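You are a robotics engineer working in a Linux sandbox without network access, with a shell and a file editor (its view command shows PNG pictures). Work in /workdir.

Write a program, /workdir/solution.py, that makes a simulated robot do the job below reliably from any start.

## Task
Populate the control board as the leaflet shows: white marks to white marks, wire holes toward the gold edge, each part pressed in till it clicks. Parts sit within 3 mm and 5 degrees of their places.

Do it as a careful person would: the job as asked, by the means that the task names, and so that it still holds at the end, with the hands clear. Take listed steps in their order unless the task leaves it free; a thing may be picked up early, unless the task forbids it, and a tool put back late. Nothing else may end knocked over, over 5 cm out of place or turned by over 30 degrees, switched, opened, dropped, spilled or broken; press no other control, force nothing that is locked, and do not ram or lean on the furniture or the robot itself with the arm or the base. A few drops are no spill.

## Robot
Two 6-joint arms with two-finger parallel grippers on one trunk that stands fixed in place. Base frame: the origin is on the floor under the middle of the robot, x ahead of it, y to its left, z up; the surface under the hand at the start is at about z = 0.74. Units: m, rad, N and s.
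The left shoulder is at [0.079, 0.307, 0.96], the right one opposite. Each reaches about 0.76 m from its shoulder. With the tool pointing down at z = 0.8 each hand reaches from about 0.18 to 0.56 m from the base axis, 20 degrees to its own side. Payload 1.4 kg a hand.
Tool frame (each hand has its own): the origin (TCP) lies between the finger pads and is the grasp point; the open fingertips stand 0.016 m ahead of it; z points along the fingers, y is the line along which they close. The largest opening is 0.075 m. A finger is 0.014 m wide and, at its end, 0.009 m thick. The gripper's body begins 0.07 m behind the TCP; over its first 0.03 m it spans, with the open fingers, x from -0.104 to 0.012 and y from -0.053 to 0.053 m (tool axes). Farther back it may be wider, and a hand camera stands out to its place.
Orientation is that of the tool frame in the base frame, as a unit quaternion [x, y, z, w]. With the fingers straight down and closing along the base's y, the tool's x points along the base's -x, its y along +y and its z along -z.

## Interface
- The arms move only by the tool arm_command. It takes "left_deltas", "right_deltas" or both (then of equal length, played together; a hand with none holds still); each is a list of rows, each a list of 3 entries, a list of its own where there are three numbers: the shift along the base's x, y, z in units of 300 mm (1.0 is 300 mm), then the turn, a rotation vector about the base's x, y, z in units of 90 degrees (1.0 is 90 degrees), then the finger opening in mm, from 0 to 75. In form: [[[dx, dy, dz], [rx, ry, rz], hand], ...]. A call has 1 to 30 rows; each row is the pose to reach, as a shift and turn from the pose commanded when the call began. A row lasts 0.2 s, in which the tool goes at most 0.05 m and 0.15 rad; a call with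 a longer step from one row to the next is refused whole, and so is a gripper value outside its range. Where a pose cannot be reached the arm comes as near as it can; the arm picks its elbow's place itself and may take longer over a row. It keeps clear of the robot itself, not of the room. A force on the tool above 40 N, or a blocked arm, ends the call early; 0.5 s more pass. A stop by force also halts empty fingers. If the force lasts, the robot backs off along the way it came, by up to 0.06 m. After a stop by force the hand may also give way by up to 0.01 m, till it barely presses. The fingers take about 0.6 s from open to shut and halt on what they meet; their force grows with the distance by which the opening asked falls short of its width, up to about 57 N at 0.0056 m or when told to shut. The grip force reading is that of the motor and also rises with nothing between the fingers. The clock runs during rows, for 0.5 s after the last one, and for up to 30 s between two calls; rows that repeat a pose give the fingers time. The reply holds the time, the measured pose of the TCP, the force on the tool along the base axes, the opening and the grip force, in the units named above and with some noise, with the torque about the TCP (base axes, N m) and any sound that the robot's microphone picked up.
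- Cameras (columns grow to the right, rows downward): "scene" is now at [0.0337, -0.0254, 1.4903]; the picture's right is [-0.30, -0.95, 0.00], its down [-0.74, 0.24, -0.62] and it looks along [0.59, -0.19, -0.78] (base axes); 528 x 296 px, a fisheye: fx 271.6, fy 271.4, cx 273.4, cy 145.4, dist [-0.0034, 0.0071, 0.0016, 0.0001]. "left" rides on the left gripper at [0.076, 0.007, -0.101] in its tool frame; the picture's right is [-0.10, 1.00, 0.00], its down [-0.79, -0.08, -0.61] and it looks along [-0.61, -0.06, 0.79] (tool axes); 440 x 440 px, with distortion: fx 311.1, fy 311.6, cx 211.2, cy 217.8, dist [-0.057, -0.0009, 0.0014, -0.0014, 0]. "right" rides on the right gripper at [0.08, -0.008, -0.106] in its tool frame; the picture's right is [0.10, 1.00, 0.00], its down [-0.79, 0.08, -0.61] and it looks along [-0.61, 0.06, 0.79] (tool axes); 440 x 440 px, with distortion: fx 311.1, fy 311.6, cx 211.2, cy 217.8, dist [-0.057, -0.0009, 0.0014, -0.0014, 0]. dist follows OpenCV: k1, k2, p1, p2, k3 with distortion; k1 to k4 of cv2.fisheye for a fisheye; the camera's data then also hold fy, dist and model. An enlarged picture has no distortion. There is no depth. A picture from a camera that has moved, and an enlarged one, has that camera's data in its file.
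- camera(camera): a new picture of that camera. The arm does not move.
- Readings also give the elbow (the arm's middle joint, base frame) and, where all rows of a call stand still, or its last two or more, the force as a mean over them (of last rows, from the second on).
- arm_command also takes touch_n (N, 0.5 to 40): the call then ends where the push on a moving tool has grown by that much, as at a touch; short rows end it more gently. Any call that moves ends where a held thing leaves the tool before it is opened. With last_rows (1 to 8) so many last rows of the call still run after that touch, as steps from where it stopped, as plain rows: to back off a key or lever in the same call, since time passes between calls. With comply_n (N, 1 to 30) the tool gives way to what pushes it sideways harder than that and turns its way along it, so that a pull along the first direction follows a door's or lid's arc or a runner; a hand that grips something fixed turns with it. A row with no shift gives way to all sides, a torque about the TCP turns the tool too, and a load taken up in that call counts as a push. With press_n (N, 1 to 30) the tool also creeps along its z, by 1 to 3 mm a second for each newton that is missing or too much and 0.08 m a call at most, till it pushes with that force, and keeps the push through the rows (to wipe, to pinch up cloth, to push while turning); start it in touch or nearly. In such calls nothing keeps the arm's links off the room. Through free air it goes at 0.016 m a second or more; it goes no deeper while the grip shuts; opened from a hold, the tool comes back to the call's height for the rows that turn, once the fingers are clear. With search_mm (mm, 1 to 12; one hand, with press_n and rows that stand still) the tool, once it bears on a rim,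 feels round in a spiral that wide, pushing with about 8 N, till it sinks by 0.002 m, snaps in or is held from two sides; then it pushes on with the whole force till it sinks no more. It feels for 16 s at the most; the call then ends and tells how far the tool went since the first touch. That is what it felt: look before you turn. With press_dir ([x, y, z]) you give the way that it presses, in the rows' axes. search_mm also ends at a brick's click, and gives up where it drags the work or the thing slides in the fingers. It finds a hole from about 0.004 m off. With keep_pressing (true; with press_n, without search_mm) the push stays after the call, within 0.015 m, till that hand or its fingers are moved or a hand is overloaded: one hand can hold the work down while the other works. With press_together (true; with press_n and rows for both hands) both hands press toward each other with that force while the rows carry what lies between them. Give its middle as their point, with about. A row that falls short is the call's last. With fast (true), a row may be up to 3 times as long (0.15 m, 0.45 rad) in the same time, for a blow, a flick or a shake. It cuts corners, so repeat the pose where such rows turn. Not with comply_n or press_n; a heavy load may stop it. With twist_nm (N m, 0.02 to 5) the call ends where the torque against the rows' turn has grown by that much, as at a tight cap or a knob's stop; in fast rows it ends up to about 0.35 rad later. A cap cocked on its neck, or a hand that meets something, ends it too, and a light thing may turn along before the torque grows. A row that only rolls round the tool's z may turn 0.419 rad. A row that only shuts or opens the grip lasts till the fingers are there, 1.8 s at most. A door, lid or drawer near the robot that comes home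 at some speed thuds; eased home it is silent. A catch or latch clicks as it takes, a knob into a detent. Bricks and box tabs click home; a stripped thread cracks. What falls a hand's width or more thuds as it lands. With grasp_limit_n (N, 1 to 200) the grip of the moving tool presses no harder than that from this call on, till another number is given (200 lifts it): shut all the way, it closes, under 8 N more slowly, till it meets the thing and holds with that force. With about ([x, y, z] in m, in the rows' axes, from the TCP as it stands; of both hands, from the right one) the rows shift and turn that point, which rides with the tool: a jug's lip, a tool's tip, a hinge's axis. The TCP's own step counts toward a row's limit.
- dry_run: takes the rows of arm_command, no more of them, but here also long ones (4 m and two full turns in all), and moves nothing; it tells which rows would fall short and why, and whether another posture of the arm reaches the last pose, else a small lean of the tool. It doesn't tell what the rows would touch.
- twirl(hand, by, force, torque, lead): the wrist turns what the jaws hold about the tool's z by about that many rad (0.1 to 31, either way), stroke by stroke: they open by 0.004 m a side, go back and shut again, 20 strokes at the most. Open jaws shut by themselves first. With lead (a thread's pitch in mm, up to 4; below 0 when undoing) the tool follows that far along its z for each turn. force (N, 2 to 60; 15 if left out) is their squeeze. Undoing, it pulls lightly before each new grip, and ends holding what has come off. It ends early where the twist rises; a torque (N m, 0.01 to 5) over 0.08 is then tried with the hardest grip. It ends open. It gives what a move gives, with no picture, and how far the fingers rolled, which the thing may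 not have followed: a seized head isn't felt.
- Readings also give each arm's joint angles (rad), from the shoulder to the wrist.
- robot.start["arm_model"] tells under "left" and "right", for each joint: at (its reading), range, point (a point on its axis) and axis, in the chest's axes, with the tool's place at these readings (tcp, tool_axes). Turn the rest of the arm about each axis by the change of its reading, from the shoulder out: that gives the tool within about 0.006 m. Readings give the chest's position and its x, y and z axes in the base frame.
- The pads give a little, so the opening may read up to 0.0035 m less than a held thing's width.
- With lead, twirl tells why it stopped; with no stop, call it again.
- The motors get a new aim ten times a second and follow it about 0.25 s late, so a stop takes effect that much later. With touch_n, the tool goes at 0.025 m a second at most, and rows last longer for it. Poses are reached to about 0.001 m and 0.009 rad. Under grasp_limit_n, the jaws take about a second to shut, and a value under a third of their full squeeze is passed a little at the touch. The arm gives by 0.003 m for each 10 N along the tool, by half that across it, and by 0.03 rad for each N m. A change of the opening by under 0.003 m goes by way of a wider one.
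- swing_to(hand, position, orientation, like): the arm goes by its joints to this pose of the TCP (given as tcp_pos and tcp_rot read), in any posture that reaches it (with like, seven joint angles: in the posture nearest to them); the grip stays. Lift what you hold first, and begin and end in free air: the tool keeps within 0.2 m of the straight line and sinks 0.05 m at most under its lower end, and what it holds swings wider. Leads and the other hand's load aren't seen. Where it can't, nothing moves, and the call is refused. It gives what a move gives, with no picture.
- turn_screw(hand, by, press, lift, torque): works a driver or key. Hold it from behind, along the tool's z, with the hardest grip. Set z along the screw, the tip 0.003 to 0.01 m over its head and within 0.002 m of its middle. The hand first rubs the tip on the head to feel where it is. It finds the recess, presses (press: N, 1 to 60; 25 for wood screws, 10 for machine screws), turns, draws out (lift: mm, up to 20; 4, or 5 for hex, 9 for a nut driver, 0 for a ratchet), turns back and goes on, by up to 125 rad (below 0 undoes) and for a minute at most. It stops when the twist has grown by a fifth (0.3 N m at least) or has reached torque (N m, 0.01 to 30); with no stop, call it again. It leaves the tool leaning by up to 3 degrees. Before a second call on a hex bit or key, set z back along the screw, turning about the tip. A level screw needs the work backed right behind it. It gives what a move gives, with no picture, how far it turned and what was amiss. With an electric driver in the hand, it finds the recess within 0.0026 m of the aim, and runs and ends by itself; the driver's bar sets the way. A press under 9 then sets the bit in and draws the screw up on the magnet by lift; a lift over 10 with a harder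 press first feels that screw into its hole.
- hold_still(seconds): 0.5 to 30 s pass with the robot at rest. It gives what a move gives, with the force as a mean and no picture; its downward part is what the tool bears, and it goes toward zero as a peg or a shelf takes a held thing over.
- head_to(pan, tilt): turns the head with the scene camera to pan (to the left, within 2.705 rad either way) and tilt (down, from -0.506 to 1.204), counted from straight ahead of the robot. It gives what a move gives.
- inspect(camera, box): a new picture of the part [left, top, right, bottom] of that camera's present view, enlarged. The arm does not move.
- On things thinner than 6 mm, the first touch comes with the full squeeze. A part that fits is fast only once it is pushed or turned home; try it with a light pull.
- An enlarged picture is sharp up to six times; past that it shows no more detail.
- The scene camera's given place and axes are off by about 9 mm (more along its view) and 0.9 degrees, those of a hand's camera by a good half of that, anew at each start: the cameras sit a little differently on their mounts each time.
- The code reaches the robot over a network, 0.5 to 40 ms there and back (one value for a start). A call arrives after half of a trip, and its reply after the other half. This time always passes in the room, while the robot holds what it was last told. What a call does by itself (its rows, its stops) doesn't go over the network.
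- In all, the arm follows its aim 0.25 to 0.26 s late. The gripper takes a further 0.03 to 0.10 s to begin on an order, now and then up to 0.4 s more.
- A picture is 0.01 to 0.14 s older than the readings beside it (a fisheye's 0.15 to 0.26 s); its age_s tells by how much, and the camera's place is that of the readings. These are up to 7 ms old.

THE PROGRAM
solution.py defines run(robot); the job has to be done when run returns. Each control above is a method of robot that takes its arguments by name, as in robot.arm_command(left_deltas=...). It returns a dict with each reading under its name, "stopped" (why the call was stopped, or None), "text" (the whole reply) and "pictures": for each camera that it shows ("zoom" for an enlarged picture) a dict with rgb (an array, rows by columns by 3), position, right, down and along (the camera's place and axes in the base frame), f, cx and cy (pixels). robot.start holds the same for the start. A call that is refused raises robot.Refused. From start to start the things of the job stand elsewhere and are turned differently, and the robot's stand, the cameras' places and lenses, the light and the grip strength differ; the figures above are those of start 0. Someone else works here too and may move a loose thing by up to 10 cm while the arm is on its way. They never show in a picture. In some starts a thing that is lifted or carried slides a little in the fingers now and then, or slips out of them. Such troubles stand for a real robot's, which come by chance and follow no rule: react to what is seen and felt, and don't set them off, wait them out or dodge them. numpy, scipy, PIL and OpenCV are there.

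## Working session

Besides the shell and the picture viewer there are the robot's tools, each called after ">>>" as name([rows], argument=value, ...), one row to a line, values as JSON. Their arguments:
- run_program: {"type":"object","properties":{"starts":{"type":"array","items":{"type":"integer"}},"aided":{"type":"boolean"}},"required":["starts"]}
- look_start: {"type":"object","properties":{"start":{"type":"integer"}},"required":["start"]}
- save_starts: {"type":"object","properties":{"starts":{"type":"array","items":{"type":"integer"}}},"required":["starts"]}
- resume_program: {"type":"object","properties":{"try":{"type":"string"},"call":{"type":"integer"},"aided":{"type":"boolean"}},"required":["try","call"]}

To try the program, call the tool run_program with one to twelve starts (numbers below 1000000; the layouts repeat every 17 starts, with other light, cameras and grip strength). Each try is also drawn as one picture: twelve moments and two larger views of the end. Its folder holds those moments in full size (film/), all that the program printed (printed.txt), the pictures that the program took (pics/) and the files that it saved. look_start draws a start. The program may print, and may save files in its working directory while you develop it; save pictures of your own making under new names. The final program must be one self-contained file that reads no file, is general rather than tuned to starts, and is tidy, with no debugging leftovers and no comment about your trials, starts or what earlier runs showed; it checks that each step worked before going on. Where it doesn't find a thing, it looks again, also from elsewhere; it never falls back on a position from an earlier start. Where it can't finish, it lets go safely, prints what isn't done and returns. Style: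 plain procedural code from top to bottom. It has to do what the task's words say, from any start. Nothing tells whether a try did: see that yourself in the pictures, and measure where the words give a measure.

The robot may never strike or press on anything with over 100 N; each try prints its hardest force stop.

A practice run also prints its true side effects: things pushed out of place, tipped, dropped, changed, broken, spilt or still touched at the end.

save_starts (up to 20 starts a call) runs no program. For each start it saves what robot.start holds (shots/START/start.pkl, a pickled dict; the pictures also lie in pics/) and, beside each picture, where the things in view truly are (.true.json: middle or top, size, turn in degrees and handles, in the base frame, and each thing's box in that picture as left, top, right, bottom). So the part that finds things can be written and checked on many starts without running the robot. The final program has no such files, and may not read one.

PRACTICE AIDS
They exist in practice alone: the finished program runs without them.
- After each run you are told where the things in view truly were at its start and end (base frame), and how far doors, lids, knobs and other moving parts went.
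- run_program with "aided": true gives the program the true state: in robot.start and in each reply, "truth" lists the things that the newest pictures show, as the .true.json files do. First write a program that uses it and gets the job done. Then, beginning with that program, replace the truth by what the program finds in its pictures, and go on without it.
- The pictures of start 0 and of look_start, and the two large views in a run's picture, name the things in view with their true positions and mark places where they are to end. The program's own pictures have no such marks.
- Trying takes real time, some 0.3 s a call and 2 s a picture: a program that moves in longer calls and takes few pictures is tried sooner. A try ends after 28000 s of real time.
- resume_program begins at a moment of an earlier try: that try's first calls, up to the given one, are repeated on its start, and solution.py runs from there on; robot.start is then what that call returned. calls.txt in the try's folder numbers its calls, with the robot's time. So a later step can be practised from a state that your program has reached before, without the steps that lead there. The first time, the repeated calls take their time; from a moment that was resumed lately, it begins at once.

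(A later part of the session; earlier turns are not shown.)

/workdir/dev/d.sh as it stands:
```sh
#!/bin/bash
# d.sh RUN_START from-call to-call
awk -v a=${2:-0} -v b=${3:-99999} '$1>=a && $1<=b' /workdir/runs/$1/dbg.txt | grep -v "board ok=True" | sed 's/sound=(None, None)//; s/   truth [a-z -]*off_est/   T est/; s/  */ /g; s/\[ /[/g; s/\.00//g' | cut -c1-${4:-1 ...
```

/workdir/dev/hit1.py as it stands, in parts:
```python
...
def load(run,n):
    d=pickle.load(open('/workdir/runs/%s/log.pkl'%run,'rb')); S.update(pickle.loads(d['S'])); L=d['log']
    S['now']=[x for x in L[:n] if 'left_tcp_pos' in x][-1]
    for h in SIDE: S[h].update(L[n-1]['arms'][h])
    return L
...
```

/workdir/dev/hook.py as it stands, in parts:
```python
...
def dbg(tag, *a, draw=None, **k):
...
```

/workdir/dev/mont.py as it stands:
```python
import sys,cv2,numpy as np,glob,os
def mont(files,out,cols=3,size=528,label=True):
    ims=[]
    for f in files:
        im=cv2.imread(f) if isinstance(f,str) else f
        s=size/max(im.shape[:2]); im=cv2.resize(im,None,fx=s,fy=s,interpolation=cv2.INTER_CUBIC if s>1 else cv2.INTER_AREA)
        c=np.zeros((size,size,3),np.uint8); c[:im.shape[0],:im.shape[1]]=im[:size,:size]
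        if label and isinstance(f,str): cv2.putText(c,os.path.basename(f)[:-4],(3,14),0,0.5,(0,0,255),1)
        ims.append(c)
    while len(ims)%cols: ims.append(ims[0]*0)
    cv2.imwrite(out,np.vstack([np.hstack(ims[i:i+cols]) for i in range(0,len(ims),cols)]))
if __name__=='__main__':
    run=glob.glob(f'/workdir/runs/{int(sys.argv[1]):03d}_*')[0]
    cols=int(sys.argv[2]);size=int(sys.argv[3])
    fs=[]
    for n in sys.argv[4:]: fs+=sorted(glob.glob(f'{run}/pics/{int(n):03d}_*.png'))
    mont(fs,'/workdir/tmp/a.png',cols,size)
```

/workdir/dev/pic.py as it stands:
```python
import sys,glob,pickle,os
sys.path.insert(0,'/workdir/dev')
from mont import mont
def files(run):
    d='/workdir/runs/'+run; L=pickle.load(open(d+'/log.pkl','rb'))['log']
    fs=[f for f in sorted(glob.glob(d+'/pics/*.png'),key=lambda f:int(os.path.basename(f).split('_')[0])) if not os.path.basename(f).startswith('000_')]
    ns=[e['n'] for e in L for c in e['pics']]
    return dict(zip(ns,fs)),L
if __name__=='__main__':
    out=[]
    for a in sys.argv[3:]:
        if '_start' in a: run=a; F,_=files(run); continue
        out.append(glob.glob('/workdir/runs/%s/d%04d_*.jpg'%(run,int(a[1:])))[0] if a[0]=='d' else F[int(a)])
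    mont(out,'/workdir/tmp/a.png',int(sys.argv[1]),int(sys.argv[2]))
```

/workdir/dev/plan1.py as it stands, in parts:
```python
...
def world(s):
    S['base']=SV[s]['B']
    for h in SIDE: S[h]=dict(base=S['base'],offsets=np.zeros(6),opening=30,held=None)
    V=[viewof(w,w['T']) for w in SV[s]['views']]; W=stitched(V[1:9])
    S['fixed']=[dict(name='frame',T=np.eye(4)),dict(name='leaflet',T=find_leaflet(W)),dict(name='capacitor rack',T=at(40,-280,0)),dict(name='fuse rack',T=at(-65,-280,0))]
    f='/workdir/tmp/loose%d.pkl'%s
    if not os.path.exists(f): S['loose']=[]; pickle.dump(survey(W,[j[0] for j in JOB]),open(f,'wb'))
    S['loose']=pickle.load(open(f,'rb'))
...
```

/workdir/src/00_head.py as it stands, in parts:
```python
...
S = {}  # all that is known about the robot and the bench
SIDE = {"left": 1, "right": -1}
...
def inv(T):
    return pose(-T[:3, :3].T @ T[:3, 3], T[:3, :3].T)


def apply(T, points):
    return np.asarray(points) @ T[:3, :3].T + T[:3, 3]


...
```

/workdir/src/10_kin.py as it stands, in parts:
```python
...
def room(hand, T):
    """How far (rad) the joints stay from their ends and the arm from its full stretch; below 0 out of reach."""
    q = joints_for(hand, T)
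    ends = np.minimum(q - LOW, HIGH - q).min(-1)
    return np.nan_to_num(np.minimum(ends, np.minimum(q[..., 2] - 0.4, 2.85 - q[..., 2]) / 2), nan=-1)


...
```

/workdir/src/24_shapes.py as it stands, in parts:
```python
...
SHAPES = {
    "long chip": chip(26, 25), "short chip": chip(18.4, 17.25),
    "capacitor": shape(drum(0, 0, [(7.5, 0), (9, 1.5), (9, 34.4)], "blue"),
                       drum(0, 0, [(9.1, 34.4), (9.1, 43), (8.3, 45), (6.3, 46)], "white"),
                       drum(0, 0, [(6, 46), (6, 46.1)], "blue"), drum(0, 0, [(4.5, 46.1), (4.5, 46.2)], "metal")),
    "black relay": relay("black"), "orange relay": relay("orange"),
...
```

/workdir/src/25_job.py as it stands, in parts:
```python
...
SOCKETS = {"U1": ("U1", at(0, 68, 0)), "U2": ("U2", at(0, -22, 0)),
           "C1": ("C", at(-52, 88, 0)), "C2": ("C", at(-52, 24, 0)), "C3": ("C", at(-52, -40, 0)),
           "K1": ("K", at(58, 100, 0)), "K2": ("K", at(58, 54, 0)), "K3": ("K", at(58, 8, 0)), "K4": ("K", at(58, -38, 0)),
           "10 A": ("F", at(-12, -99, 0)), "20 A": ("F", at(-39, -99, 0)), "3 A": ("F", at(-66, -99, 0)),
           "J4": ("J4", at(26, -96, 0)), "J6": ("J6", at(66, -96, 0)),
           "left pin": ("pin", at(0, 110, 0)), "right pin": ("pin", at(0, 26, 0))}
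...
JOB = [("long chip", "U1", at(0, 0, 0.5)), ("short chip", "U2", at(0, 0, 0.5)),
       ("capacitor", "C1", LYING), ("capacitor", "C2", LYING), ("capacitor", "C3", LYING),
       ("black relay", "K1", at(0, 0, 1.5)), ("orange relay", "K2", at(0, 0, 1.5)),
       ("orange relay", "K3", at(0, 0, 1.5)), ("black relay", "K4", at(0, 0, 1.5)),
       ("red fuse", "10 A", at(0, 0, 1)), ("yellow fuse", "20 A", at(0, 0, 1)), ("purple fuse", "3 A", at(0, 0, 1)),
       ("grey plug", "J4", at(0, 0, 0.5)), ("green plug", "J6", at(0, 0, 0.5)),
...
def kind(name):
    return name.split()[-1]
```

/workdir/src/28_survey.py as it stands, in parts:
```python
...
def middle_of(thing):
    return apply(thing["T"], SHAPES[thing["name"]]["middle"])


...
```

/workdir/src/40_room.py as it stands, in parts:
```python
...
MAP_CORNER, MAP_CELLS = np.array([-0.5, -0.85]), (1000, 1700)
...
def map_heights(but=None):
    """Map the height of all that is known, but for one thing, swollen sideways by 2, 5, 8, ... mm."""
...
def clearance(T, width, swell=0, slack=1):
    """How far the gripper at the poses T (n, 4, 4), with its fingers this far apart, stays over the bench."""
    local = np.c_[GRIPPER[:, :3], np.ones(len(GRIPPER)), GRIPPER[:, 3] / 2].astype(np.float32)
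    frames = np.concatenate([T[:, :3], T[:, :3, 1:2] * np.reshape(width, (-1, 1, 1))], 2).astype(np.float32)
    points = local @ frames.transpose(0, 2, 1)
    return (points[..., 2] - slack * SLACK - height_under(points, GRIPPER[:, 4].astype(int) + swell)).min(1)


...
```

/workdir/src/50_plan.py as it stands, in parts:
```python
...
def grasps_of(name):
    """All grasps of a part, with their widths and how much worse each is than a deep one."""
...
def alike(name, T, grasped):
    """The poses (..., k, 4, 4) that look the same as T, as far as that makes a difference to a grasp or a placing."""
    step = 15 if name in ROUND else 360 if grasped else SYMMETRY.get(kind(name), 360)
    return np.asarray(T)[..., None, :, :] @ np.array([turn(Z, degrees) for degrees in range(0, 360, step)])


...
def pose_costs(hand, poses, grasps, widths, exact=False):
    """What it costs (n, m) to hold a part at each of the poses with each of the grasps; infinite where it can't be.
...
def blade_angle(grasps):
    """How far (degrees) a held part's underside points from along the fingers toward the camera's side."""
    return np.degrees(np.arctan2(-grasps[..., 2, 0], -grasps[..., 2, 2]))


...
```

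```bash
cd /workdir && python3 dev/sum.py 028; for a in "028_start1 134" "028_start4 184" "028_start4 370" "028_start8 144" "028_start13 424" "028_start15 101"; do set -- $a; echo == $a; dev/d.sh $1 $2 $(($2+70)) 170 | grep -B2 -A1 " ! None" | head -8; done
```

```text
028_start1 17 lonchi@59:wiggle1,regrip1 cap@134:wiggle1,regrip1,stop2 cap@197:layover2 redfus@419:survey1 greplu@656:survey1 | 
028_start2 17 lonchi@57:wiggle1,regrip2,slid1 orarel@360:wiggle1,slid1,lowscore1,entered7 redfus@445:survey1 spa@771:survey1 | 
028_start4 17 lonchi@58:wiggle1,regrip1 shochi@98:wiggle1,regrip1 cap@184:stop1,layover2 blarel@370:wiggle1,stop1 yelfus@491:wiggle1 purfus@568:survey1 | 
028_start5 17 lonchi@59:wiggle1,regrip2,survey1 dis@731:survey1 | 
028_start8 17 lonchi@60:wiggle1 shochi@102:wiggle1,regrip1 cap@144:wiggle1,regrip1,stop2 orarel@338:wiggle1,entered8 | 
028_start9 17 lonchi@60:wiggle1,regrip1 shochi@107:wiggle1,regrip1 spa@660:survey1 | 
028_start10 17 lonchi@59:wiggle1,regrip1 shochi@98:wiggle1,regrip1 | 
028_start12 17 redfus@368:survey1 | 
028_start13 17 cap@192:layover2 yelfus@424:stop1,survey1 | 
028_start14 17 shochi@93:survey2 blarel@301:entered7 | 
028_start15 17 lonchi@59:wiggle1,regrip1 shochi@101:wiggle1,regrip1,stop2 cap@226:wiggle1,regrip2 blarel@391:survey1,slid1,lowscore2 spa@769:pop1,wiggle1,snap2 | 
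028_start16 17 lonchi@59:wiggle1,regrip1,survey1 shochi@113:wiggle1,regrip3 blarel@413:lowscore1 spa@743:survey1 | 
== 028_start1 134
176 pressed force=5 miss=[-10.5 -1.1 -0.4 0.9 -1.3 4.6] felt=[-0.4 -1.2 3.8]
177 pressed force=12 miss=[-19.8 0.1 -5.3 0.4 -3.5 -0.7] felt=[-2.1 -3.7 13.7]
178 ! None stopped in row 4 (right hand): the arm was blocked (hand on something outside); the commanded pose is now the measured one []
178 pressed force=19 miss=[0.4 4.3 -2.5 1.1 -0.2 1.5] felt=[-0.2 0.5 2.2]
--
183 pressed force=5 miss=[-14.8 -3.2 -4.8 0.5 -3.1 0. ] felt=[0. -0.2 8.4]
184 pressed force=12 miss=[-22.5 -5.6 -6.4 1.1 -4.3 -0.6] felt=[-0.4 -1.4 15.7]
185 ! None stopped in row 4 (right hand): the arm was blocked (hand on something outside); the commanded pose is now the measured one []
== 028_start4 184
236 pressed force=12 miss=[-11.3 -6.8 -5.5 -0.4 -2.2 -2.2] felt=[1.9 1.9 12.2]
237 eased miss=[-2.3 -8.7 -3.9 0.2 -0.3 -0.5] felt=[0.5 0.1 0.8]
239 ! None stopped in row 5 (right hand): the held thing left the tool; the commanded pose is now the measured one []
240 left clicked=True
== 028_start4 370
392 pressed force=5 miss=[1.2 -2. -2.3 -1.1 0.2 1.3] felt=[-0.1 0.6 6.7]
393 pressed force=12 miss=[2.3 6. -2.4 -2.1 0.4 -1.8] felt=[-0.3 0. 12.9]
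394 ! None stopped in row 4 (left hand): the arm was blocked; the commanded pose is now the measured one []
394 pressed force=19 miss=[-5.4 -20.6 9.9 0.7 0.2 3.3] felt=[-0.7 1.6 1.2]
== 028_start8 144
183 T est=[0.3 -0.9 -0.3] off_goal=[-0. -0.9 8. ] yaw=-90 tilt=155
184 pressed force=5 miss=[-4.1 -3.9 1.1 -0.9 0.4 4.4] felt=[-1.6 -2.5 4.9]
185 ! None stopped in row 4 (right hand): the arm was blocked (hand on something outside); the commanded pose is now the measured one []
185 pressed force=12 miss=[7.6 -5.9 2. 0.2 1.4 3.4] felt=[2.1 1.6 1.2]
--
189 wiggle travel=2.56
190 pressed force=5 miss=[-8.1 -8.2 -3. 0.7 -1.2 0.5] felt=[-2.2 -2.3 7.8]
191 ! None stopped in row 4 (right hand): the arm was blocked (hand on something outside); the commanded pose is now the measured one []
== 028_start13 424
432 down miss=[2.8 9.7 -2.3 -1.1 0.6 1.6] height=0.59 spare=10
433 shut gap=24.20 width=26
434 ! None stopped in row 4 (left hand): the held thing left the tool; the commanded pose is now the measured one []
444 survey [('yellow fuse', 0.93), ('display', 0.91), ('spacer', 0.9), ('grey plug', 0.89), ('purple fuse', 0.88), ('spacer', 0.87), ('green plug', 0.81)]
== 028_start15 101
139 pressed force=12 miss=[5.7 3.6 -1.5 -2.3 1.2 -1.2] felt=[-2.5 1.2 13.4]
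140 pressed force=19 miss=[10.4 13.5 -1.3 -4.6 3.1 -4.2] felt=[-1.8 0.9 20.4]
141 ! None stopped in row 4 (left hand): the arm was blocked (hand on something outside); the commanded pose is now the measured one []
141 pressed force=26 miss=[-27.3 0.6 -10.5 -0.6 -1.1 2. ] felt=[-0.4 1.3 4.4]
--
147 pressed force=12 miss=[14.1 12.4 -2.5 -2.3 -0.7 -1.6] felt=[-2.1 2.9 18.8]
148 pressed force=19 miss=[26.6 31.6 -2.8 -6.9 1.3 -6.6] felt=[-3.1 4.2 25.2]
149 ! None stopped in row 4 (left hand): the arm was blocked (hand on something outside); the commanded pose is now the measured one []
```

```bash
cd /workdir && dev/d.sh 028_start15 769 830 150; dev/d.sh 028_start16 113 175 150; ls runs/028_start16; cat runs/028_start16/printed.txt
```

```text
769 T est=[-0. 0. -0.3] off_goal=[-0. 0. -0.3] yaw=96 tilt=0
769 ===== spacer
770 choice right cost=0.22 tilt=-14.99 width=12 at=[130.1 -296.7 -1.6]
775 seen spacer score=0.88 shift=[1.7 -1.6 0.5] yaw=0
777 down miss=[0.3 -3.1 -0.2 0.2 -0.4 0.3] height=9.43 spare=10
778 shut gap=10.90 width=12
782 grasp score=0.62 change=[-0.1 22.7 -1.2 1.2 -0.5 -0.4]
783 T est=[-1. -0.5 0.1] off_goal=[-1. -3. 15.7] yaw=80 tilt=0
786 entered miss=[0.2 1.6 7.1] tilt=-16.30
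791 entered miss=[-0.4 0.4 5.5] tilt=-16.30
792 T est=[-0.6 -0.4 0.2] off_goal=[-1. 0. 5.7] yaw=80 tilt=1
793 ! snap None []
793 pressed force=5 miss=[-8.5 2. -0.1 -0.2 -0.8 -0.5] felt=[0.3 1.3 6.5]
794 ! pop None []
794 eased miss=[-7.7 2.5 -1.8 0.8 -1.1 1.2] felt=[1.4 1.7 -0.3]
797 wiggle travel=3.32
798 ! snap None []
798 pressed force=5 miss=[-8.6 6.8 0.7 -0.7 -0.6 -1.2] felt=[-0.7 0.2 7.4]
799 eased miss=[-7.4 5.3 0.7 -0.1 -0.2 -0.7] felt=[-2.3 -2.2 1.1]
801 left clicked=True
802 T est=[-0. 0. -0.3] off_goal=[-0. 0. -0.3] yaw=80 tilt=0
802 ===== display
803 choice left cost=0 tilt=-0.01 width=28 at=[-20.8 291.2 -10.6]
808 seen display score=0.91 shift=[-1.9 -1.3 -0.5] yaw=-0.20
810 down miss=[0.1 0.6 -0.9 0.4 -0.3 0.3] height=4.73 spare=10
811 shut gap=26.40 width=28
815 grasp score=0.83 change=[-1.7 4.9 -3.3 -0.4 -0.1 -1. ]
816 T est=[-0.2 -0.4 -1. ] off_goal=[-2. 0. 12.9] yaw=90 tilt=0
819 entered miss=[-0.5 -0.4 5. ] tilt=-0.28
820 T est=[0.5 0.4 -0.2] off_goal=[-0. 0. 4.9] yaw=90 tilt=0
821 ! snap None []
821 pressed force=5 miss=[2. 0.3 -5.2 -0.7 -0.4 -0.1] felt=[-1.7 1.4 4.7]
822 eased miss=[3.1 -3.1 -6.3 -0.3 -0.6 1.4] felt=[2.6 -2.6 1.5]
824 left clicked=True
825 T est=[-0. 0. -0.1] off_goal=[-0. 0. -0.1] yaw=90 tilt=0
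113 T est=[-0. 0. 1.5] off_goal=[-0. 0. 1.5] yaw=-90 tilt=1
113 ===== short chip
114 choice left cost=3.58 tilt=-5 width=16 at=[-46.2 329.5 -11. ]
117 seen short chip score=0.91 shift=[-0.3 2.6 0.5] yaw=0.09
119 down miss=[-2.5 -0. 5.3 -0.7 0.1 0. ] height=4.89 spare=10
120 shut gap=14.80 width=16
122 layover cost=3.58 at=[20. 240. -16.] lean=0
125 set down miss=[0.8 -0.6 2.7 0.9 1.6 1.1]
128 choice left cost=0.57 tilt=-15 width=16 at=[20. 240. -11.]
132 seen short chip score=0.92 shift=[-0.3 -0.7 -0.3] yaw=-0.21
134 down miss=[2.9 5.8 -0.7 -0.6 1.4 -0.8] height=6.25 spare=10
135 shut gap=14.60 width=16
139 grasp score=0.74 change=[4.3 8.2 3.3 2.3 0.2 -1.7]
140 T est=[0.1 -0.6 -1. ] off_goal=[-0. -1. 13.5] yaw=-91 tilt=0
144 entered miss=[-0.1 0.1 5.3] tilt=-15.47
145 T est=[0.1 -0.1 -0.8] off_goal=[-0. 0. 4.5] yaw=-90 tilt=1
146 pressed force=5 miss=[3. 0.6 5.1 0.3 1.2 2.6] felt=[-0.4 0.4 7.2]
147 pressed force=12 miss=[6.3 4.2 3.1 -0.8 0.8 -0.1] felt=[-1.2 1.4 13. ]
148 pressed force=19 miss=[8.3 6.4 3.2 -1.3 1.3 -1.5] felt=[-1.6 1. 20. ]
149 pressed force=26 miss=[15. 13.6 5.3 -2.6 3.9 -5.5] felt=[0.7 -1.1 26.9]
150 eased miss=[2.3 -0.1 7.1 1.4 1.5 2.4] felt=[-2.8 2.3 2. ]
153 wiggle travel=4.27
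154 pressed force=5 miss=[3.6 2.7 4.9 0.2 1. 1.9] felt=[0.2 0.8 6.4]
155 pressed force=12 miss=[6.9 6.3 5. -0.6 1.8 -0.1] felt=[0.8 -1. 14.5]
156 pressed force=19 miss=[6.9 6.3 5. -1.1 2.3 -2. ] felt=[-1. -0.5 19.6]
157 pressed force=26 miss=[18.3 16.7 3.4 -2.6 4. -5. ] felt=[1.2 0.1 26.8]
158 eased miss=[3.6 2.7 6.9 0.8 1.8 2.9] felt=[2.5 -1.3 1.1]
159 regrip higher=3
164 pressed force=5 miss=[3. -0.4 -0.8 -0.1 0.4 -5.2] felt=[-1. 1.7 4.1]
165 pressed force=12 miss=[8.5 2.6 -1.3 -1.4 1.4 -7.5] felt=[-2.8 3.1 10.6]
166 pressed force=19 miss=[8.4 2.6 -0.3 -0.9 1.6 -7.9] felt=[1. -1.2 17.9]
167 pressed force=26 miss=[17.2 9.2 -0.9 -3.4 3.8 -11.7] felt=[-0.5 -0.9 23.6]
168 eased miss=[2.4 -3.9 3.6 1.8 1.8 -3.9] felt=[1.4 -1.4 2.9]
169 regrip higher=6
174 pressed force=5 miss=[10.9 8.8 -1.7 -2.1 3.5 -3.1] felt=[1.1 -0.6 3.3]
175 pressed force=12 miss=[12.9 11. -1.7 -2.8 4.1 -5.3] felt=[2. -1.4 11.2]
calls.txt
d0063_seen.jpg
d0077_seen.jpg
d0086_grasp.jpg
d0117_seen.jpg
d0132_seen.jpg
d0139_grasp.jpg
d0194_seen.jpg
d0211_seen.jpg
d0218_grasp.jpg
d0235_seen.jpg
d0249_seen.jpg
d0256_grasp.jpg
d0271_seen.jpg
d0286_seen.jpg
d0295_grasp.jpg
d0314_seen.jpg
d0321_grasp.jpg
d0343_seen.jpg
d0350_grasp.jpg
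d0385_seen.jpg
d0394_grasp.jpg
d0417_seen.jpg
d0425_grasp.jpg
d0461_seen.jpg
d0470_grasp.jpg
d0480_seen.jpg
d0485_grasp.jpg
d0507_grasp.jpg
d0511_grasp.jpg
d0529_seen.jpg
d0534_grasp.jpg
d0545_seen.jpg
d0551_grasp.jpg
d0572_grasp.jpg
d0576_grasp.jpg
d0594_seen.jpg
d0599_grasp.jpg
d0610_seen.jpg
d0616_grasp.jpg
d0640_grasp.jpg
d0644_grasp.jpg
d0659_seen.jpg
d0669_grasp.jpg
d0684_seen.jpg
d0697_seen.jpg
d0705_grasp.jpg
d0723_seen.jpg
d0732_grasp.jpg
d0798_seen.jpg
d0807_grasp.jpg
d0832_seen.jpg
d0842_grasp.jpg
dbg.txt
film
film.png
log.pkl
pics
printed.txt
solution.py
```

```bash
cd /workdir && dev/d.sh 028_start16 175 192 150; dev/d.sh 028_start16 78 113 150;  grep -h "truth.*chip" runs/028_start*/dbg.txt | grep -v "off_goal=\[.* [0-9][0-9]\.[0-9]\]" | awk '{print}' | sed 's/  */ /g' | grep -v "off_goal=\[[^]]* [3-9]\.[0-9 ]*\]" | head -40
```

```text
175 pressed force=12 miss=[12.9 11. -1.7 -2.8 4.1 -5.3] felt=[2. -1.4 11.2]
176 pressed force=19 miss=[12.3 8.9 -3.5 -3.4 3.5 -6.1] felt=[2.3 -2.6 18.1]
177 pressed force=26 miss=[19.7 16.9 -3.4 -5.6 5.6 -9.8] felt=[-1.3 0.5 23.6]
178 eased miss=[4.3 1.6 -1.8 -1.8 3.1 -2.4] felt=[-1.6 1.4 -0.3]
179 regrip higher=9
182 pressed force=5 miss=[-0.4 -2.9 0. 0.5 0.9 -0.6] felt=[1.4 -1.9 5.1]
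183 pressed force=12 miss=[3. -0.4 1.2 0.2 1.3 -2.3] felt=[-2.1 1.5 10.9]
184 ! snap None []
184 pressed force=19 miss=[11.3 -0.9 -2.5 -0.9 2.5 -6.5] felt=[-1.7 0.6 16.8]
185 eased miss=[2. -11.8 -0.5 1.2 0.7 -1.3] felt=[2.7 -2.7 0.4]
187 left clicked=True
188 T est=[-0. 3. 1.5] off_goal=[-0. 3. 1.5] yaw=-89 tilt=1
188 ===== capacitor
189 choice right cost=3.87 tilt=35 width=18 at=[40.5 -330.9 11.1]
81 down miss=[0.5 -0.3 4.5 0.3 -0.4 -0.5] height=6.22 spare=10
82 shut gap=14.90 width=16
86 grasp score=0.79 change=[9.7 7.1 4.3 1.4 0. 0.5]
87 T est=[0.1 0.1 -0.5] off_goal=[1. 3. 14.5] yaw=-90 tilt=0
91 entered miss=[-0.2 0.7 5.7] tilt=-0.41
92 T est=[0.2 0.3 -0.2] off_goal=[-0. 1. 5.5] yaw=-90 tilt=1
93 pressed force=5 miss=[-0.2 -4.7 -0.5 -0.4 -0.2 3.2] felt=[-2. 1.6 5.2]
94 pressed force=12 miss=[-1. -4.1 -0.5 -0.7 -0.1 -0.8] felt=[-2.8 1.3 11.8]
95 pressed force=19 miss=[2.1 -0.3 -0.4 -0.7 -0.1 -1.8] felt=[0.7 -0.7 19.2]
96 pressed force=26 miss=[1.2 1.7 -0.4 -2. 0.6 -3.7] felt=[0.6 0.8 25.4]
97 eased miss=[2.5 -10.7 0.6 0.1 0.1 2.2] felt=[-0.3 -0.3 2.9]
100 wiggle travel=3.98
101 pressed force=5 miss=[7.9 -8.8 3.7 -0. 0.7 1.3] felt=[-2.2 2.4 4.7]
102 pressed force=12 miss=[6.3 -7.6 3.6 -0.3 1.1 0. ] felt=[1.9 -2.1 13.8]
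103 pressed force=19 miss=[8.1 -3.9 2.7 -1.2 1.1 -1.8] felt=[0.7 -0.3 18.4]
104 pressed force=26 miss=[5.6 -0.6 3.6 -1.6 1.2 -2.8] felt=[-0.1 0. 25.1]
105 eased miss=[5.4 -11.9 2.7 -0.2 0.9 2. ] felt=[0.5 1.2 1. ]
106 regrip higher=3
109 ! snap None []
109 pressed force=5 miss=[-2.2 0.7 1.5 -0.3 -1.4 1.6] felt=[-2.1 0.7 4.8]
110 eased miss=[-0.7 -0.5 1.5 0.1 -1.3 3.8] felt=[-2.7 2.2 -0.9]
112 left clicked=True
113 T est=[-0. 0. 1.5] off_goal=[-0. 0. 1.5] yaw=-90 tilt=1
113 ===== short chip
98 truth long chip off_est=[-0. 0. 0.5] off_goal=[-0. 0. 0.5] yaw=-90.00 tilt=1
134 truth short chip off_est=[-0. -0. 0.5] off_goal=[-0. -0. 0.5] yaw=-90.00 tilt=1
98 truth long chip off_est=[-0. 0. 0.5] off_goal=[-0. 0. 0.5] yaw=-90.00 tilt=1
138 truth short chip off_est=[-0. -0. 0.5] off_goal=[-0. -0. 0.5] yaw=-91.00 tilt=1
97 truth long chip off_est=[ 0. 0. -0.5] off_goal=[ 0. 0. -0.5] yaw=-90.00 tilt=0
122 truth short chip off_est=[0. 0. 0.5] off_goal=[0. 0. 0.5] yaw=-90.00 tilt=2
660 truth long chip off_est=[ 4.7 -2.1 -35.5] off_goal=[ 0. 0. -22.1] yaw=-90.00 tilt=0
666 truth long chip off_est=[ -0.4 -0.4 -25.6] off_goal=[ 0. 0. -22.1] yaw=-90.00 tilt=0
671 truth long chip off_est=[ 0. 1. -22.1] off_goal=[ 0. 1. -22.1] yaw=-90.00 tilt=0
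85 truth long chip off_est=[ 0. -0. 1.5] off_goal=[ 0. -0. 1.5] yaw=-90.00 tilt=0
115 truth short chip off_est=[ 0. -0. 1.5] off_goal=[ 0. -0. 1.5] yaw=-91.00 tilt=0
93 truth long chip off_est=[0. 0. 0.5] off_goal=[0. 0. 0.5] yaw=-89.00 tilt=1
174 truth short chip off_est=[ 0. 0. -0.5] off_goal=[ 0. 0. -0.5] yaw=-89.00 tilt=1
101 truth long chip off_est=[-0. 0. -0.5] off_goal=[-0. 0. -0.5] yaw=-90.00 tilt=1
161 truth short chip off_est=[-0. 1. -0.5] off_goal=[-0. 1. -0.5] yaw=-91.00 tilt=0
113 truth long chip off_est=[-0. 0. 1.5] off_goal=[-0. 0. 1.5] yaw=-90.00 tilt=1
188 truth short chip off_est=[-0. 3. 1.5] off_goal=[-0. 3. 1.5] yaw=-89.00 tilt=1
128 truth long chip off_est=[ 0. -0. 0.5] off_goal=[ 0. -0. 0.5] yaw=-90.00 tilt=2
153 truth short chip off_est=[0. 0. 1.5] off_goal=[0. 0. 1.5] yaw=-90.00 tilt=1
98 truth long chip off_est=[-0. 0. 0.5] off_goal=[-0. 0. 0.5] yaw=-90.00 tilt=1
142 truth short chip off_est=[-0. -1. 1.5] off_goal=[-0. -1. 1.5] yaw=-91.00 tilt=1
121 truth long chip off_est=[0. 0. 0.5] off_goal=[0. 0. 0.5] yaw=-90.00 tilt=1
165 truth short chip off_est=[ 0. -0. 0.5] off_goal=[ 0. -0. 0.5] yaw=-91.00 tilt=1
102 truth long chip off_est=[-0. -0. -0.5] off_goal=[-0. -0. -0.5] yaw=-89.00 tilt=0
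144 truth short chip off_est=[-0. -0. -0.5] off_goal=[-0. -0. -0.5] yaw=-91.00 tilt=0
107 truth long chip off_est=[-0. -1. 1.5] off_goal=[-0. -1. 1.5] yaw=-90.00 tilt=0
155 truth short chip off_est=[-0. 0. 0.5] off_goal=[-0. 0. 0.5] yaw=-90.00 tilt=0
```

```bash
cd /workdir && ls; ls runs | tail -15; ls dev; cat NOTES* 2>/dev/null | head -30
```

```text
dev
mk.sh
pics
runs
shots
solution.py
src
start0
tmp
027_start11
027_start3
027_start7
028_start1
028_start10
028_start12
028_start13
028_start14
028_start15
028_start16
028_start2
028_start4
028_start5
028_start8
028_start9
an1.py
an2.py
an3.py
base0.py
bias.py
cal1.py
cal2.py
cal3.py
cal4.py
col1.py
col2.py
col3.py
ctl1.py
ctl2.py
ctl3.py
ctl4.py
ctl5.py
d.sh
dim1.py
dim2.py
dim3.py
dim4.py
dim5.py
ed.py
exp1.py
exp2.py
exp3.py
exp4.py
exp5.py
exp6.py
exp7.py
exp8.py
exp_common.py
fing1.py
fing2.py
fric1.py
fur1.py
fur2.py
fur3.py
fuse1.py
fuse2.py
fuse3.py
fuse4.py
grasp1.py
grasp2.py
hit1.py
hook.py
kin0.py
lg.py
loc1.py
loc2.py
map1.py
map2.py
map3.py
mont.py
pic.py
plan1.py
plan2.py
plan3.py
plan4.py
plan5.py
plan6.py
plot.py
show.py
stiff.py
sum.py
surv0.py
sv1.py
sv2.py
trunk.py
trunk2.py
trunk3.py
truths.py
util.py
vis.py
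x1.py
```

```bash
cd /workdir && python3 - <<'E'
import pickle,numpy as np
L=pickle.load(open('runs/028_start16/log.pkl','rb'))['log']
last=None
for e in L:
    for t in e.get('truth',[]):
        if t['name']=='short chip':
            s=(t['centre'],t.get('yaw'),t.get('tilt'))
            if s!=last: print(e['n'],s); last=s
for e in L[143:188]:
    print(e['n'],e['name'],np.round(e['left_finger_gap']*1e3,1),e['left_finger_force'],end=' | ')
E
python3 dev/pic.py 3 440 028_start16 d139 145 188
```

```text
1 ([0.393, 0.3, 0.745], 124.0, 0)
121 ([0.394, 0.3, 0.762], 124.0, 0)
123 ([0.433, 0.214, 0.785], -103.0, 4)
124 ([0.459, 0.209, 0.755], -90.0, 0)
125 ([0.46, 0.209, 0.745], -90.0, 0)
135 ([0.459, 0.209, 0.745], -91.0, 0)
136 ([0.46, 0.209, 0.76], -91.0, 0)
137 ([0.44, -0.053, 0.775], -91.0, 0)
141 ([0.44, -0.052, 0.768], -90.0, 1)
142 ([0.44, -0.052, 0.767], -90.0, 1)
143 ([0.44, -0.052, 0.766], -90.0, 1)
146 ([0.44, -0.052, 0.765], -90.0, 1)
147 ([0.44, -0.052, 0.763], -90.0, 0)
149 ([0.44, -0.052, 0.763], -90.0, 1)
150 ([0.44, -0.052, 0.763], -90.0, 0)
151 ([0.44, -0.052, 0.764], -90.0, 1)
152 ([0.44, -0.052, 0.764], -89.0, 0)
154 ([0.44, -0.052, 0.764], -90.0, 0)
155 ([0.44, -0.052, 0.763], -90.0, 0)
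156 ([0.44, -0.052, 0.763], -90.0, 1)
157 ([0.44, -0.052, 0.763], -90.0, 0)
168 ([0.44, -0.052, 0.764], -90.0, 0)
169 ([0.44, -0.052, 0.763], -90.0, 0)
170 ([0.437, -0.05, 0.77], -90.0, 1)
171 ([0.438, -0.051, 0.77], -89.0, 1)
172 ([0.439, -0.053, 0.774], -90.0, 1)
173 ([0.44, -0.053, 0.775], -90.0, 1)
174 ([0.437, -0.05, 0.768], -90.0, 1)
175 ([0.437, -0.049, 0.768], -90.0, 1)
177 ([0.437, -0.05, 0.768], -90.0, 2)
179 ([0.437, -0.049, 0.768], -90.0, 0)
180 ([0.437, -0.05, 0.768], -90.0, 0)
181 ([0.44, -0.05, 0.768], -89.0, 0)
182 ([0.44, -0.05, 0.766], -89.0, 1)
184 ([0.44, -0.05, 0.763], -89.0, 1)
185 ([0.44, -0.049, 0.763], -89.0, 1)
226 ([0.44, -0.052, 0.761], -89.0, 1)
262 ([0.44, -0.052, 0.761], -90.0, 1)
264 ([0.44, -0.052, 0.761], -89.0, 1)
294 ([0.44, -0.052, 0.761], -90.0, 1)
302 ([0.44, -0.052, 0.761], -89.0, 1)
324 ([0.44, -0.052, 0.761], -90.0, 1)
356 ([0.44, -0.052, 0.761], -89.0, 1)
363 ([0.44, -0.052, 0.761], -90.0, 1)
440 ([0.44, -0.051, 0.761], -90.0, 1)
443 ([0.44, -0.052, 0.761], -90.0, 1)
629 ([0.44, -0.052, 0.761], -90.0, 2)
707 ([0.44, -0.051, 0.761], -90.0, 2)
715 ([0.44, -0.052, 0.761], -90.0, 2)Traceback (most recent call last):
  File "<stdin>", line 10, in <module>
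KeyError: 'left_finger_gap'
```

View /workdir/tmp/a.png

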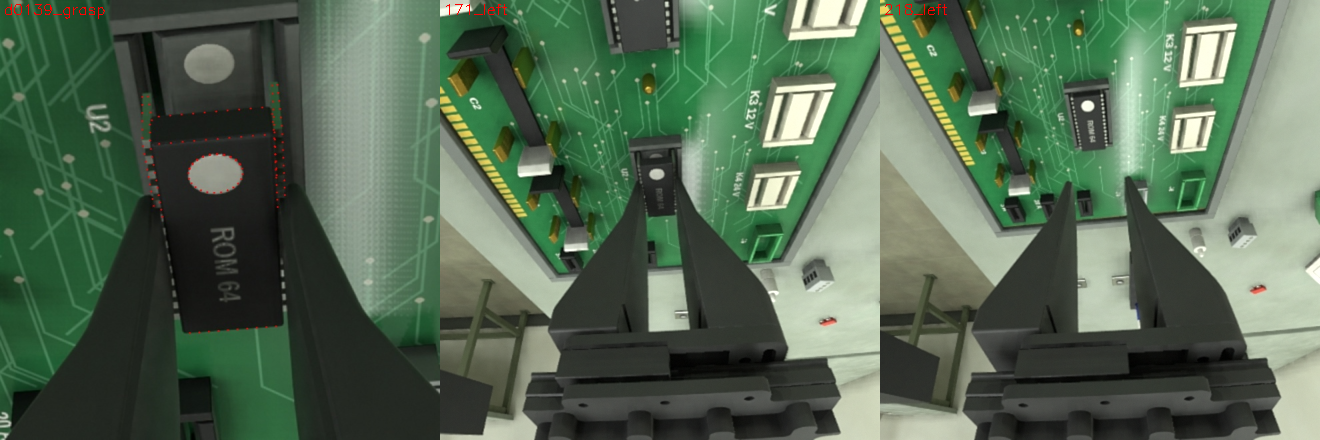

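```bash
cd /workdir && cat > dev/press1.py <<'E'
import sys,glob,re,collections
R=collections.defaultdict(list)
for d in sorted(sum([glob.glob('/workdir/runs/%s_start*'%r) for r in sys.argv[1:]],[])):
    seq='';name=None;pend=''
    for l in open(d+'/dbg.txt'):
        w=l.split()
        if w[1]=='=====':
            if name: R[name].append(seq.strip())
            name=w[-1];seq=''
        elif w[1]=='!': pend+={'snap':'*','pop':'^'}.get(w[2],'S' if 'blocked' in l else '')
        elif w[1]=='pressed':
            seq+=w[2][6:]+pend+' ';pend=''
        elif w[1] in('wiggle','regrip','thumb'): seq+=pend+w[1][0].upper()+' ';pend=''
        elif w[1] in('eased','left','entered'): seq+=pend;pend=''
    R[name].append(seq.strip())
for k,v in R.items():
    print(k)
    for s,c in collections.Counter(v).most_common(): print('   ',c,s)
E
python3 dev/press1.py 028
```

```text
chip
    8 5 12*
    5 5 12 19 26 W 5 12 19 26 R 5*
    4 5 12 19 26 W 5 12 19 26 R 5 12*
    2 5 12 19 26 W 5 12 19 26 R 5 12 19 26 R 5*
    1 5 12 19*
    1 5 12 19 26S W 5 12 19 26S R 5 12*
    1 5 12 19 26 W 5 12 19 26 R 5 12 19 26 R 5 12 19 26 R 5 12 19*
    1 5 12 19 26 W 5 12 19 26 R 5 12 19 26*
    1 5 12 19 26 W 5 12 19 26*
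capacitor
    32 5 12*
    1 5 12 19S W 5 12 19S R 5 12*
    1 5 12 19 26 W 5 12 19 26 R 5 12 19 26 R 5*
    1 5 12S W 5 12S R 5 12*
    1 5 12 19*
relay
    24 5 12 19*
    21 5 12*
    1 5 12 W 5 12 19*
    1 5 12 19S W 5 12*
    1 5 12 19 26 W 5 12 19*
fuse
    35 5 12*
    1 5 12 W 5 12*
plug
    15 5 12 19*
    9 5 12*
spacer
    23 5*
    1 5* ^W 5*
display
    12 5*
```

```bash
cd /workdir && cat dev/plan1.py dev/plan6.py dev/ed.py; ls shots/6 shots/6/pics; python3 - <<'E'
import json
for t in json.load(open('/workdir/shots/6/pics/000_scene.true.json')): print(t)
E
```

```text
exec(open('/workdir/dev/col2.py').read().split("if __name__")[0])
import time
def reachable(h,T): return True
def world(s):
    S['base']=SV[s]['B']
    for h in SIDE: S[h]=dict(base=S['base'],offsets=np.zeros(6),opening=30,held=None)
    V=[viewof(w,w['T']) for w in SV[s]['views']]; W=stitched(V[1:9])
    S['fixed']=[dict(name='frame',T=np.eye(4)),dict(name='leaflet',T=find_leaflet(W)),dict(name='capacitor rack',T=at(40,-280,0)),dict(name='fuse rack',T=at(-65,-280,0))]
    f='/workdir/tmp/loose%d.pkl'%s
    if not os.path.exists(f): S['loose']=[]; pickle.dump(survey(W,[j[0] for j in JOB]),open(f,'wb'))
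    S['loose']=pickle.load(open(f,'rb'))
def tilt(T): return np.degrees(np.arctan2(T[2,0],-T[2,2]))
if __name__=='__main__':
  for s in map(int,sys.argv[1:]):
    world(s); out=[]; t0=time.time()
    for name,sock,seat in JOB:
        goal=SOCKETS[sock][1]@seat; best=None
        for th in [t for t in S['loose'] if t['name']==name]:
            r=grasp_choices(th,goal)
            if r and (best is None or r[0][0]<best[0][0]): best=(r[0][0],),th,r[0][1:]
        if best is None: th=[t for t in S['loose'] if t['name']==name][0]; out.append(sock+':NONE')
        else:
            c,th,(h,T,w)=best; map_heights(th); G=inv(th['T'])@T
            d=seating_costs(h,name,goal,G[None],np.array([w]))[0]
            
            if c[0]>2 or name=='capacitor': out.append('%s:%s%.0f/w%.0f/%.1f%s'%(sock.replace(' ',''),h[0],tilt(T),w*1e3,c[0],'' if d<=c[0] else '*'))
        S['loose']=[t for t in S['loose'] if t is not th]; S['fixed'].append(dict(name=name,T=goal))
    print(s,'%.0fs'%(time.time()-t0),' '.join(out),flush=True)
exec(open('/workdir/dev/plan1.py').read().split("\nif __name__")[0])
for s in map(int,sys.argv[1:]):
    world(s); out=[]
    for name,sock,seat in JOB:
        goal=SOCKETS[sock][1]@seat; th=[t for t in S['loose'] if t['name']==name][0]
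        if kind(name)=='fuse':
            r=grasp_choices(th,goal)
            if not r: out.append(name[0]+':NONE')
            else:
                c,h,T,w=r[0]; map_heights(th); G=inv(th['T'])@T; ap=after_pivot(h,goal); p=wipe(h,blade_angle(G),ap[1],apply(inv(G),FUSE_TOP))
                out.append('%s:%s phi%.0f w%.0f c%.1f hinge%s end%.0f(%.1f) %s'%(name[0],h[0],blade_angle(G),w*1e3,c,np.round(apply(inv(G),FUSE_TOP)[::2]*1e3),ap[1],ap[0],None if p is None else '%.0f@%.0f'%(tilt(p[0]),p[0][0,3]*1e3)))
        S['loose']=[t for t in S['loose'] if t is not th]; S['fixed'].append(dict(name=name,T=goal))
    print(s,' | '.join(out),flush=True)
def sub(p,*pairs):
    p='/workdir/'+p; s=open(p).read()
    for a,b in pairs:
        assert s.count(a)==1,(p,a,s.count(a))
        s=s.replace(a,b)
    open(p,'w').write(s)
def between(p,a,b,new):
    p='/workdir/'+p; s=open(p).read(); i=s.index(a); j=s.index(b,i) if b else len(s)
    open(p,'w').write(s[:i]+new+s[j:])
shots/6:
pics
start.pkl

shots/6/pics:
000_left.json
000_left.png
000_left.true.json
000_right.json
000_right.png
000_right.true.json
000_scene.json
000_scene.png
000_scene.true.json
time_s
things
```

>>> look_start(start=6)

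```text
time: 0.0
left_tcp_pos: [0.2817, 0.172, 0.9999]
left_tcp_rot: [0.002, 1.0, -0.001, -0.01]
left_ft_force: [-0.5, 0.0, 0.3]
left_ft_torque: [-0.03, 0.01, 0.04]
left_finger_gap: 0.0751
left_finger_force: 0.0
left_joint angles: [0.442, 0.106, 0.0, 1.635, 1.414, 1.564, 0.438]
left_elbow: [0.1031, 0.2802, 1.2234]
right_tcp_pos: [0.2674, -0.0509, 0.9662]
right_tcp_rot: [-0.002, 1.0, 0.004, 0.001]
right_ft_force: [-0.4, -0.1, 1.0]
right_ft_torque: [0.01, 0.0, 0.02]
right_finger_gap: 0.075
right_finger_force: 0.1
right_joint angles: [0.777, 0.309, 0.0, 1.517, 1.309, 1.566, 0.773]
right_elbow: [0.1313, -0.2278, 1.2105]
chest position: [0.0002, 0.0002, 0.9596]
chest axes: [[1.0, 0.0004, 0.0], [-0.0004, 1.0, 0.0], [0.0, 0.0, 1.0]]
head pan, tilt: [0.307, 1.157]
pictures: runs/029_start6/pics/000_scene.png, runs/029_start6/pics/000_right.png, runs/029_start6/pics/000_left.png
```

View /workdir/runs/029_start6/pics/000_scene.png

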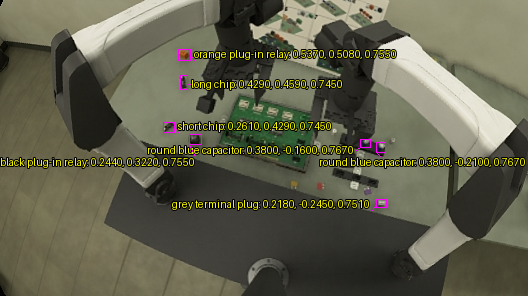

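```bash
cd /workdir && cat > dev/l6.py <<'E'
exec(open('/workdir/dev/plan1.py').read().split("\nif __name__")[0])
for s in map(int,sys.argv[1:]):
    world(s); print(s,'base',np.round(S['base'][:3,3]*1e3),'leaflet',np.round(S['fixed'][1]['T'][:2,3]*1e3))
    for t in S['loose']:
        m=middle_of(t); b=apply(inv(S['base']),m)
        print('  %-14s board %s base %s yaw %.0f up %s'%(t['name'],np.round(m*1e3),np.round(b*1e3),np.degrees(np.arctan2(t['T'][1,1],t['T'][0,1])),np.round(t['T'][2,:3],1)))
    map_heights(); H=S['heights'][0]
    im=np.uint8(np.clip((H+0.03)/0.08,0,1)*255)[::-1,::-1][200:800,300:1400]
    cv2.imwrite('/workdir/tmp/b.png',im)
E
OMP_NUM_THREADS=1 python3 dev/l6.py 6; OMP_NUM_THREADS=1 timeout 500 python3 dev/plan6.py 6
```

```text
6 base [-340. -120. -756.] leaflet [284. -26.]
  yellow fuse    board [-135. -114.  -13.] base [205.   6. 743.] yaw 100 up [-1. -0. -0.]
  grey plug      board [-122. -366.   -5.] base [ 218. -246.  751.] yaw 98 up [0. 0. 1.]
  orange relay   board [198. 387.  -1.] base [538. 507. 755.] yaw -104 up [-0. -0.  1.]
  orange relay   board [300. 230.  -1.] base [640. 350. 755.] yaw -122 up [-0. -0.  1.]
  short chip     board [-79. 309. -11.] base [261. 429. 745.] yaw 146 up [-0. -0.  1.]
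  long chip      board [ 90. 338. -11.] base [430. 458. 745.] yaw 35 up [0. 0. 1.]
  black relay    board [205. 107.  -1.] base [545. 227. 755.] yaw -173 up [ 0. -0.  1.]
  capacitor      board [  40. -230.   11.] base [ 380. -110.  767.] yaw 91 up [ 0. -0.  1.]
  capacitor      board [  40. -280.   11.] base [ 380. -160.  767.] yaw 91 up [0. 0. 1.]
  purple fuse    board [ -93. -322.  -13.] base [ 247. -202.  743.] yaw -63 up [-1. -0.  0.]
  black relay    board [-96. 202.  -1.] base [244. 322. 755.] yaw 106 up [-0. -0.  1.]
  display        board [139. 239. -11.] base [479. 359. 745.] yaw -103 up [-0.  0.  1.]
  red fuse       board [-117. -187.  -13.] base [223. -67. 743.] yaw -164 up [-1.  0.  0.]
  capacitor      board [  40. -330.   11.] base [ 380. -210.  767.] yaw 89 up [-0. -0.  1.]
  spacer         board [  80. -371.   -2.] base [ 420. -251.  754.] yaw 91 up [-0.  0.  1.]
  spacer         board [  52. -185.   -2.] base [392. -65. 754.] yaw 90 up [-0. -0.  1.]
  green plug     board [ 196. -121.   -5.] base [536.  -1. 751.] yaw 93 up [ 0. -0.  1.]
6 r:l phi-100 w19 c4.0 hinge[ 1. 15.] end20(0.2) None | y:r phi-35 w26 c15.8 hinge[10.  9.] end15(0.2) 5@18 | p:NONE
```

```bash
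cd /workdir && cat > dev/l7.py <<'E'
exec(open('/workdir/dev/plan1.py').read().split("\nif __name__")[0])
world(6)
for name,sock,seat in JOB:
    goal=SOCKETS[sock][1]@seat; th=[t for t in S['loose'] if t['name']==name][0]
    if kind(name)=='fuse':
        map_heights(th); g,w,f=grasps_of(name); poses=alike(name,th['T'],True)
        up=poses[0,2,:3]; j=np.flatnonzero((abs(g[:,:3,1]@up)<0.2)&(g[:,:3,2]@up<-0.5)); T=poses[0]@g[j]
        for h in SIDE:
            fr=room(h,T); c0=clearance(T,w[j]-0.0035,0,0); c=pose_costs(h,poses,g,w)[0]
            print(name,h,'cands',len(j),'reach',(fr>0.04).sum(),'clear',(c0>0.0002).sum(),'both',np.isfinite(c).sum())
            for ww in np.unique(w[j]):
                k=(w[j]==ww)
                print('    w',ww,'reach',(fr[k]>0.04).sum(),'clear',(c0[k]>0.0002).sum(),'best clear of reachable',np.round(c0[k&(fr>0.04)].max(initial=-1)*1e3,1),'angles',sorted(set(np.round(blade_angle(g[j][k&(fr>0.04)&(c0>0.0002)])))))
        H=S['heights'][0]; im=np.uint8(np.clip((H+0.02)/0.04,0,1)*255); im=cv2.cvtColor(im,cv2.COLOR_GRAY2BGR)
        cv2.fillConvexPoly(im,cv2.convexHull(np.int32((apply(th['T'],SHAPES[name]['corners'])[:,1::-1]-MAP_CORNER[::-1])*1000)),(255,0,255))
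    S['loose']=[t for t in S['loose'] if t is not th]; S['fixed'].append(dict(name=name,T=goal))
    if name=='purple fuse': break
cv2.imwrite('/workdir/tmp/a.png',cv2.resize(im[330:560,420:800][::-1,::-1],None,fx=2.5,fy=2.5,interpolation=cv2.INTER_NEAREST))
E
OMP_NUM_THREADS=1 python3 dev/l7.py
```

```text
red fuse left cands 816 reach 438 clear 90 both 63
    w 0.019 reach 66 clear 30 best clear of reachable 2.8 angles [np.float64(-110.0), np.float64(-105.0), np.float64(-100.0), np.float64(-95.0), np.float64(-90.0)]
    w 0.02 reach 186 clear 24 best clear of reachable 2.8 angles [np.float64(-55.0), np.float64(-50.0), np.float64(70.0), np.float64(75.0), np.float64(80.0), np.float64(85.0), np.float64(90.0)]
    w 0.026 reach 186 clear 36 best clear of reachable 2.8 angles [np.float64(-110.0), np.float64(-105.0), np.float64(-100.0), np.float64(-95.0), np.float64(-90.0), np.float64(-50.0), np.float64(75.0), np.float64(80.0), np.float64(85.0)]
red fuse right cands 816 reach 446 clear 90 both 63
    w 0.019 reach 135 clear 30 best clear of reachable 2.8 angles [np.float64(-115.0), np.float64(-110.0), np.float64(-105.0), np.float64(125.0), np.float64(130.0), np.float64(135.0), np.float64(140.0)]
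    w 0.02 reach 86 clear 24 best clear of reachable 2.8 angles [np.float64(70.0), np.float64(75.0), np.float64(80.0), np.float64(85.0), np.float64(90.0)]
    w 0.026 reach 225 clear 36 best clear of reachable 2.8 angles [np.float64(-110.0), np.float64(-105.0), np.float64(-100.0), np.float64(-95.0), np.float64(-90.0), np.float64(75.0), np.float64(80.0), np.float64(85.0), np.float64(90.0)]
yellow fuse left cands 816 reach 430 clear 8 both 0
    w 0.019 reach 171 clear 6 best clear of reachable -3.8 angles []
    w 0.02 reach 57 clear 0 best clear of reachable -39.1 angles []
    w 0.026 reach 202 clear 2 best clear of reachable -4.3 angles []
yellow fuse right cands 816 reach 444 clear 8 both 2
    w 0.019 reach 132 clear 6 best clear of reachable -3.8 angles []
    w 0.02 reach 78 clear 0 best clear of reachable -40.4 angles []
    w 0.026 reach 234 clear 2 best clear of reachable 1.9 angles [np.float64(-35.0)]
purple fuse left cands 816 reach 150 clear 30 both 0
    w 0.019 reach 15 clear 12 best clear of reachable 2.8 angles [np.float64(120.0), np.float64(125.0)]
    w 0.02 reach 45 clear 0 best clear of reachable -3.3 angles []
    w 0.026 reach 90 clear 18 best clear of reachable -9.2 angles []
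purple fuse right cands 816 reach 391 clear 30 both 0
    w 0.019 reach 60 clear 12 best clear of reachable -0.9 angles []
    w 0.02 reach 156 clear 0 best clear of reachable -1.2 angles []
    w 0.026 reach 175 clear 18 best clear of reachable -3.0 angles []
```

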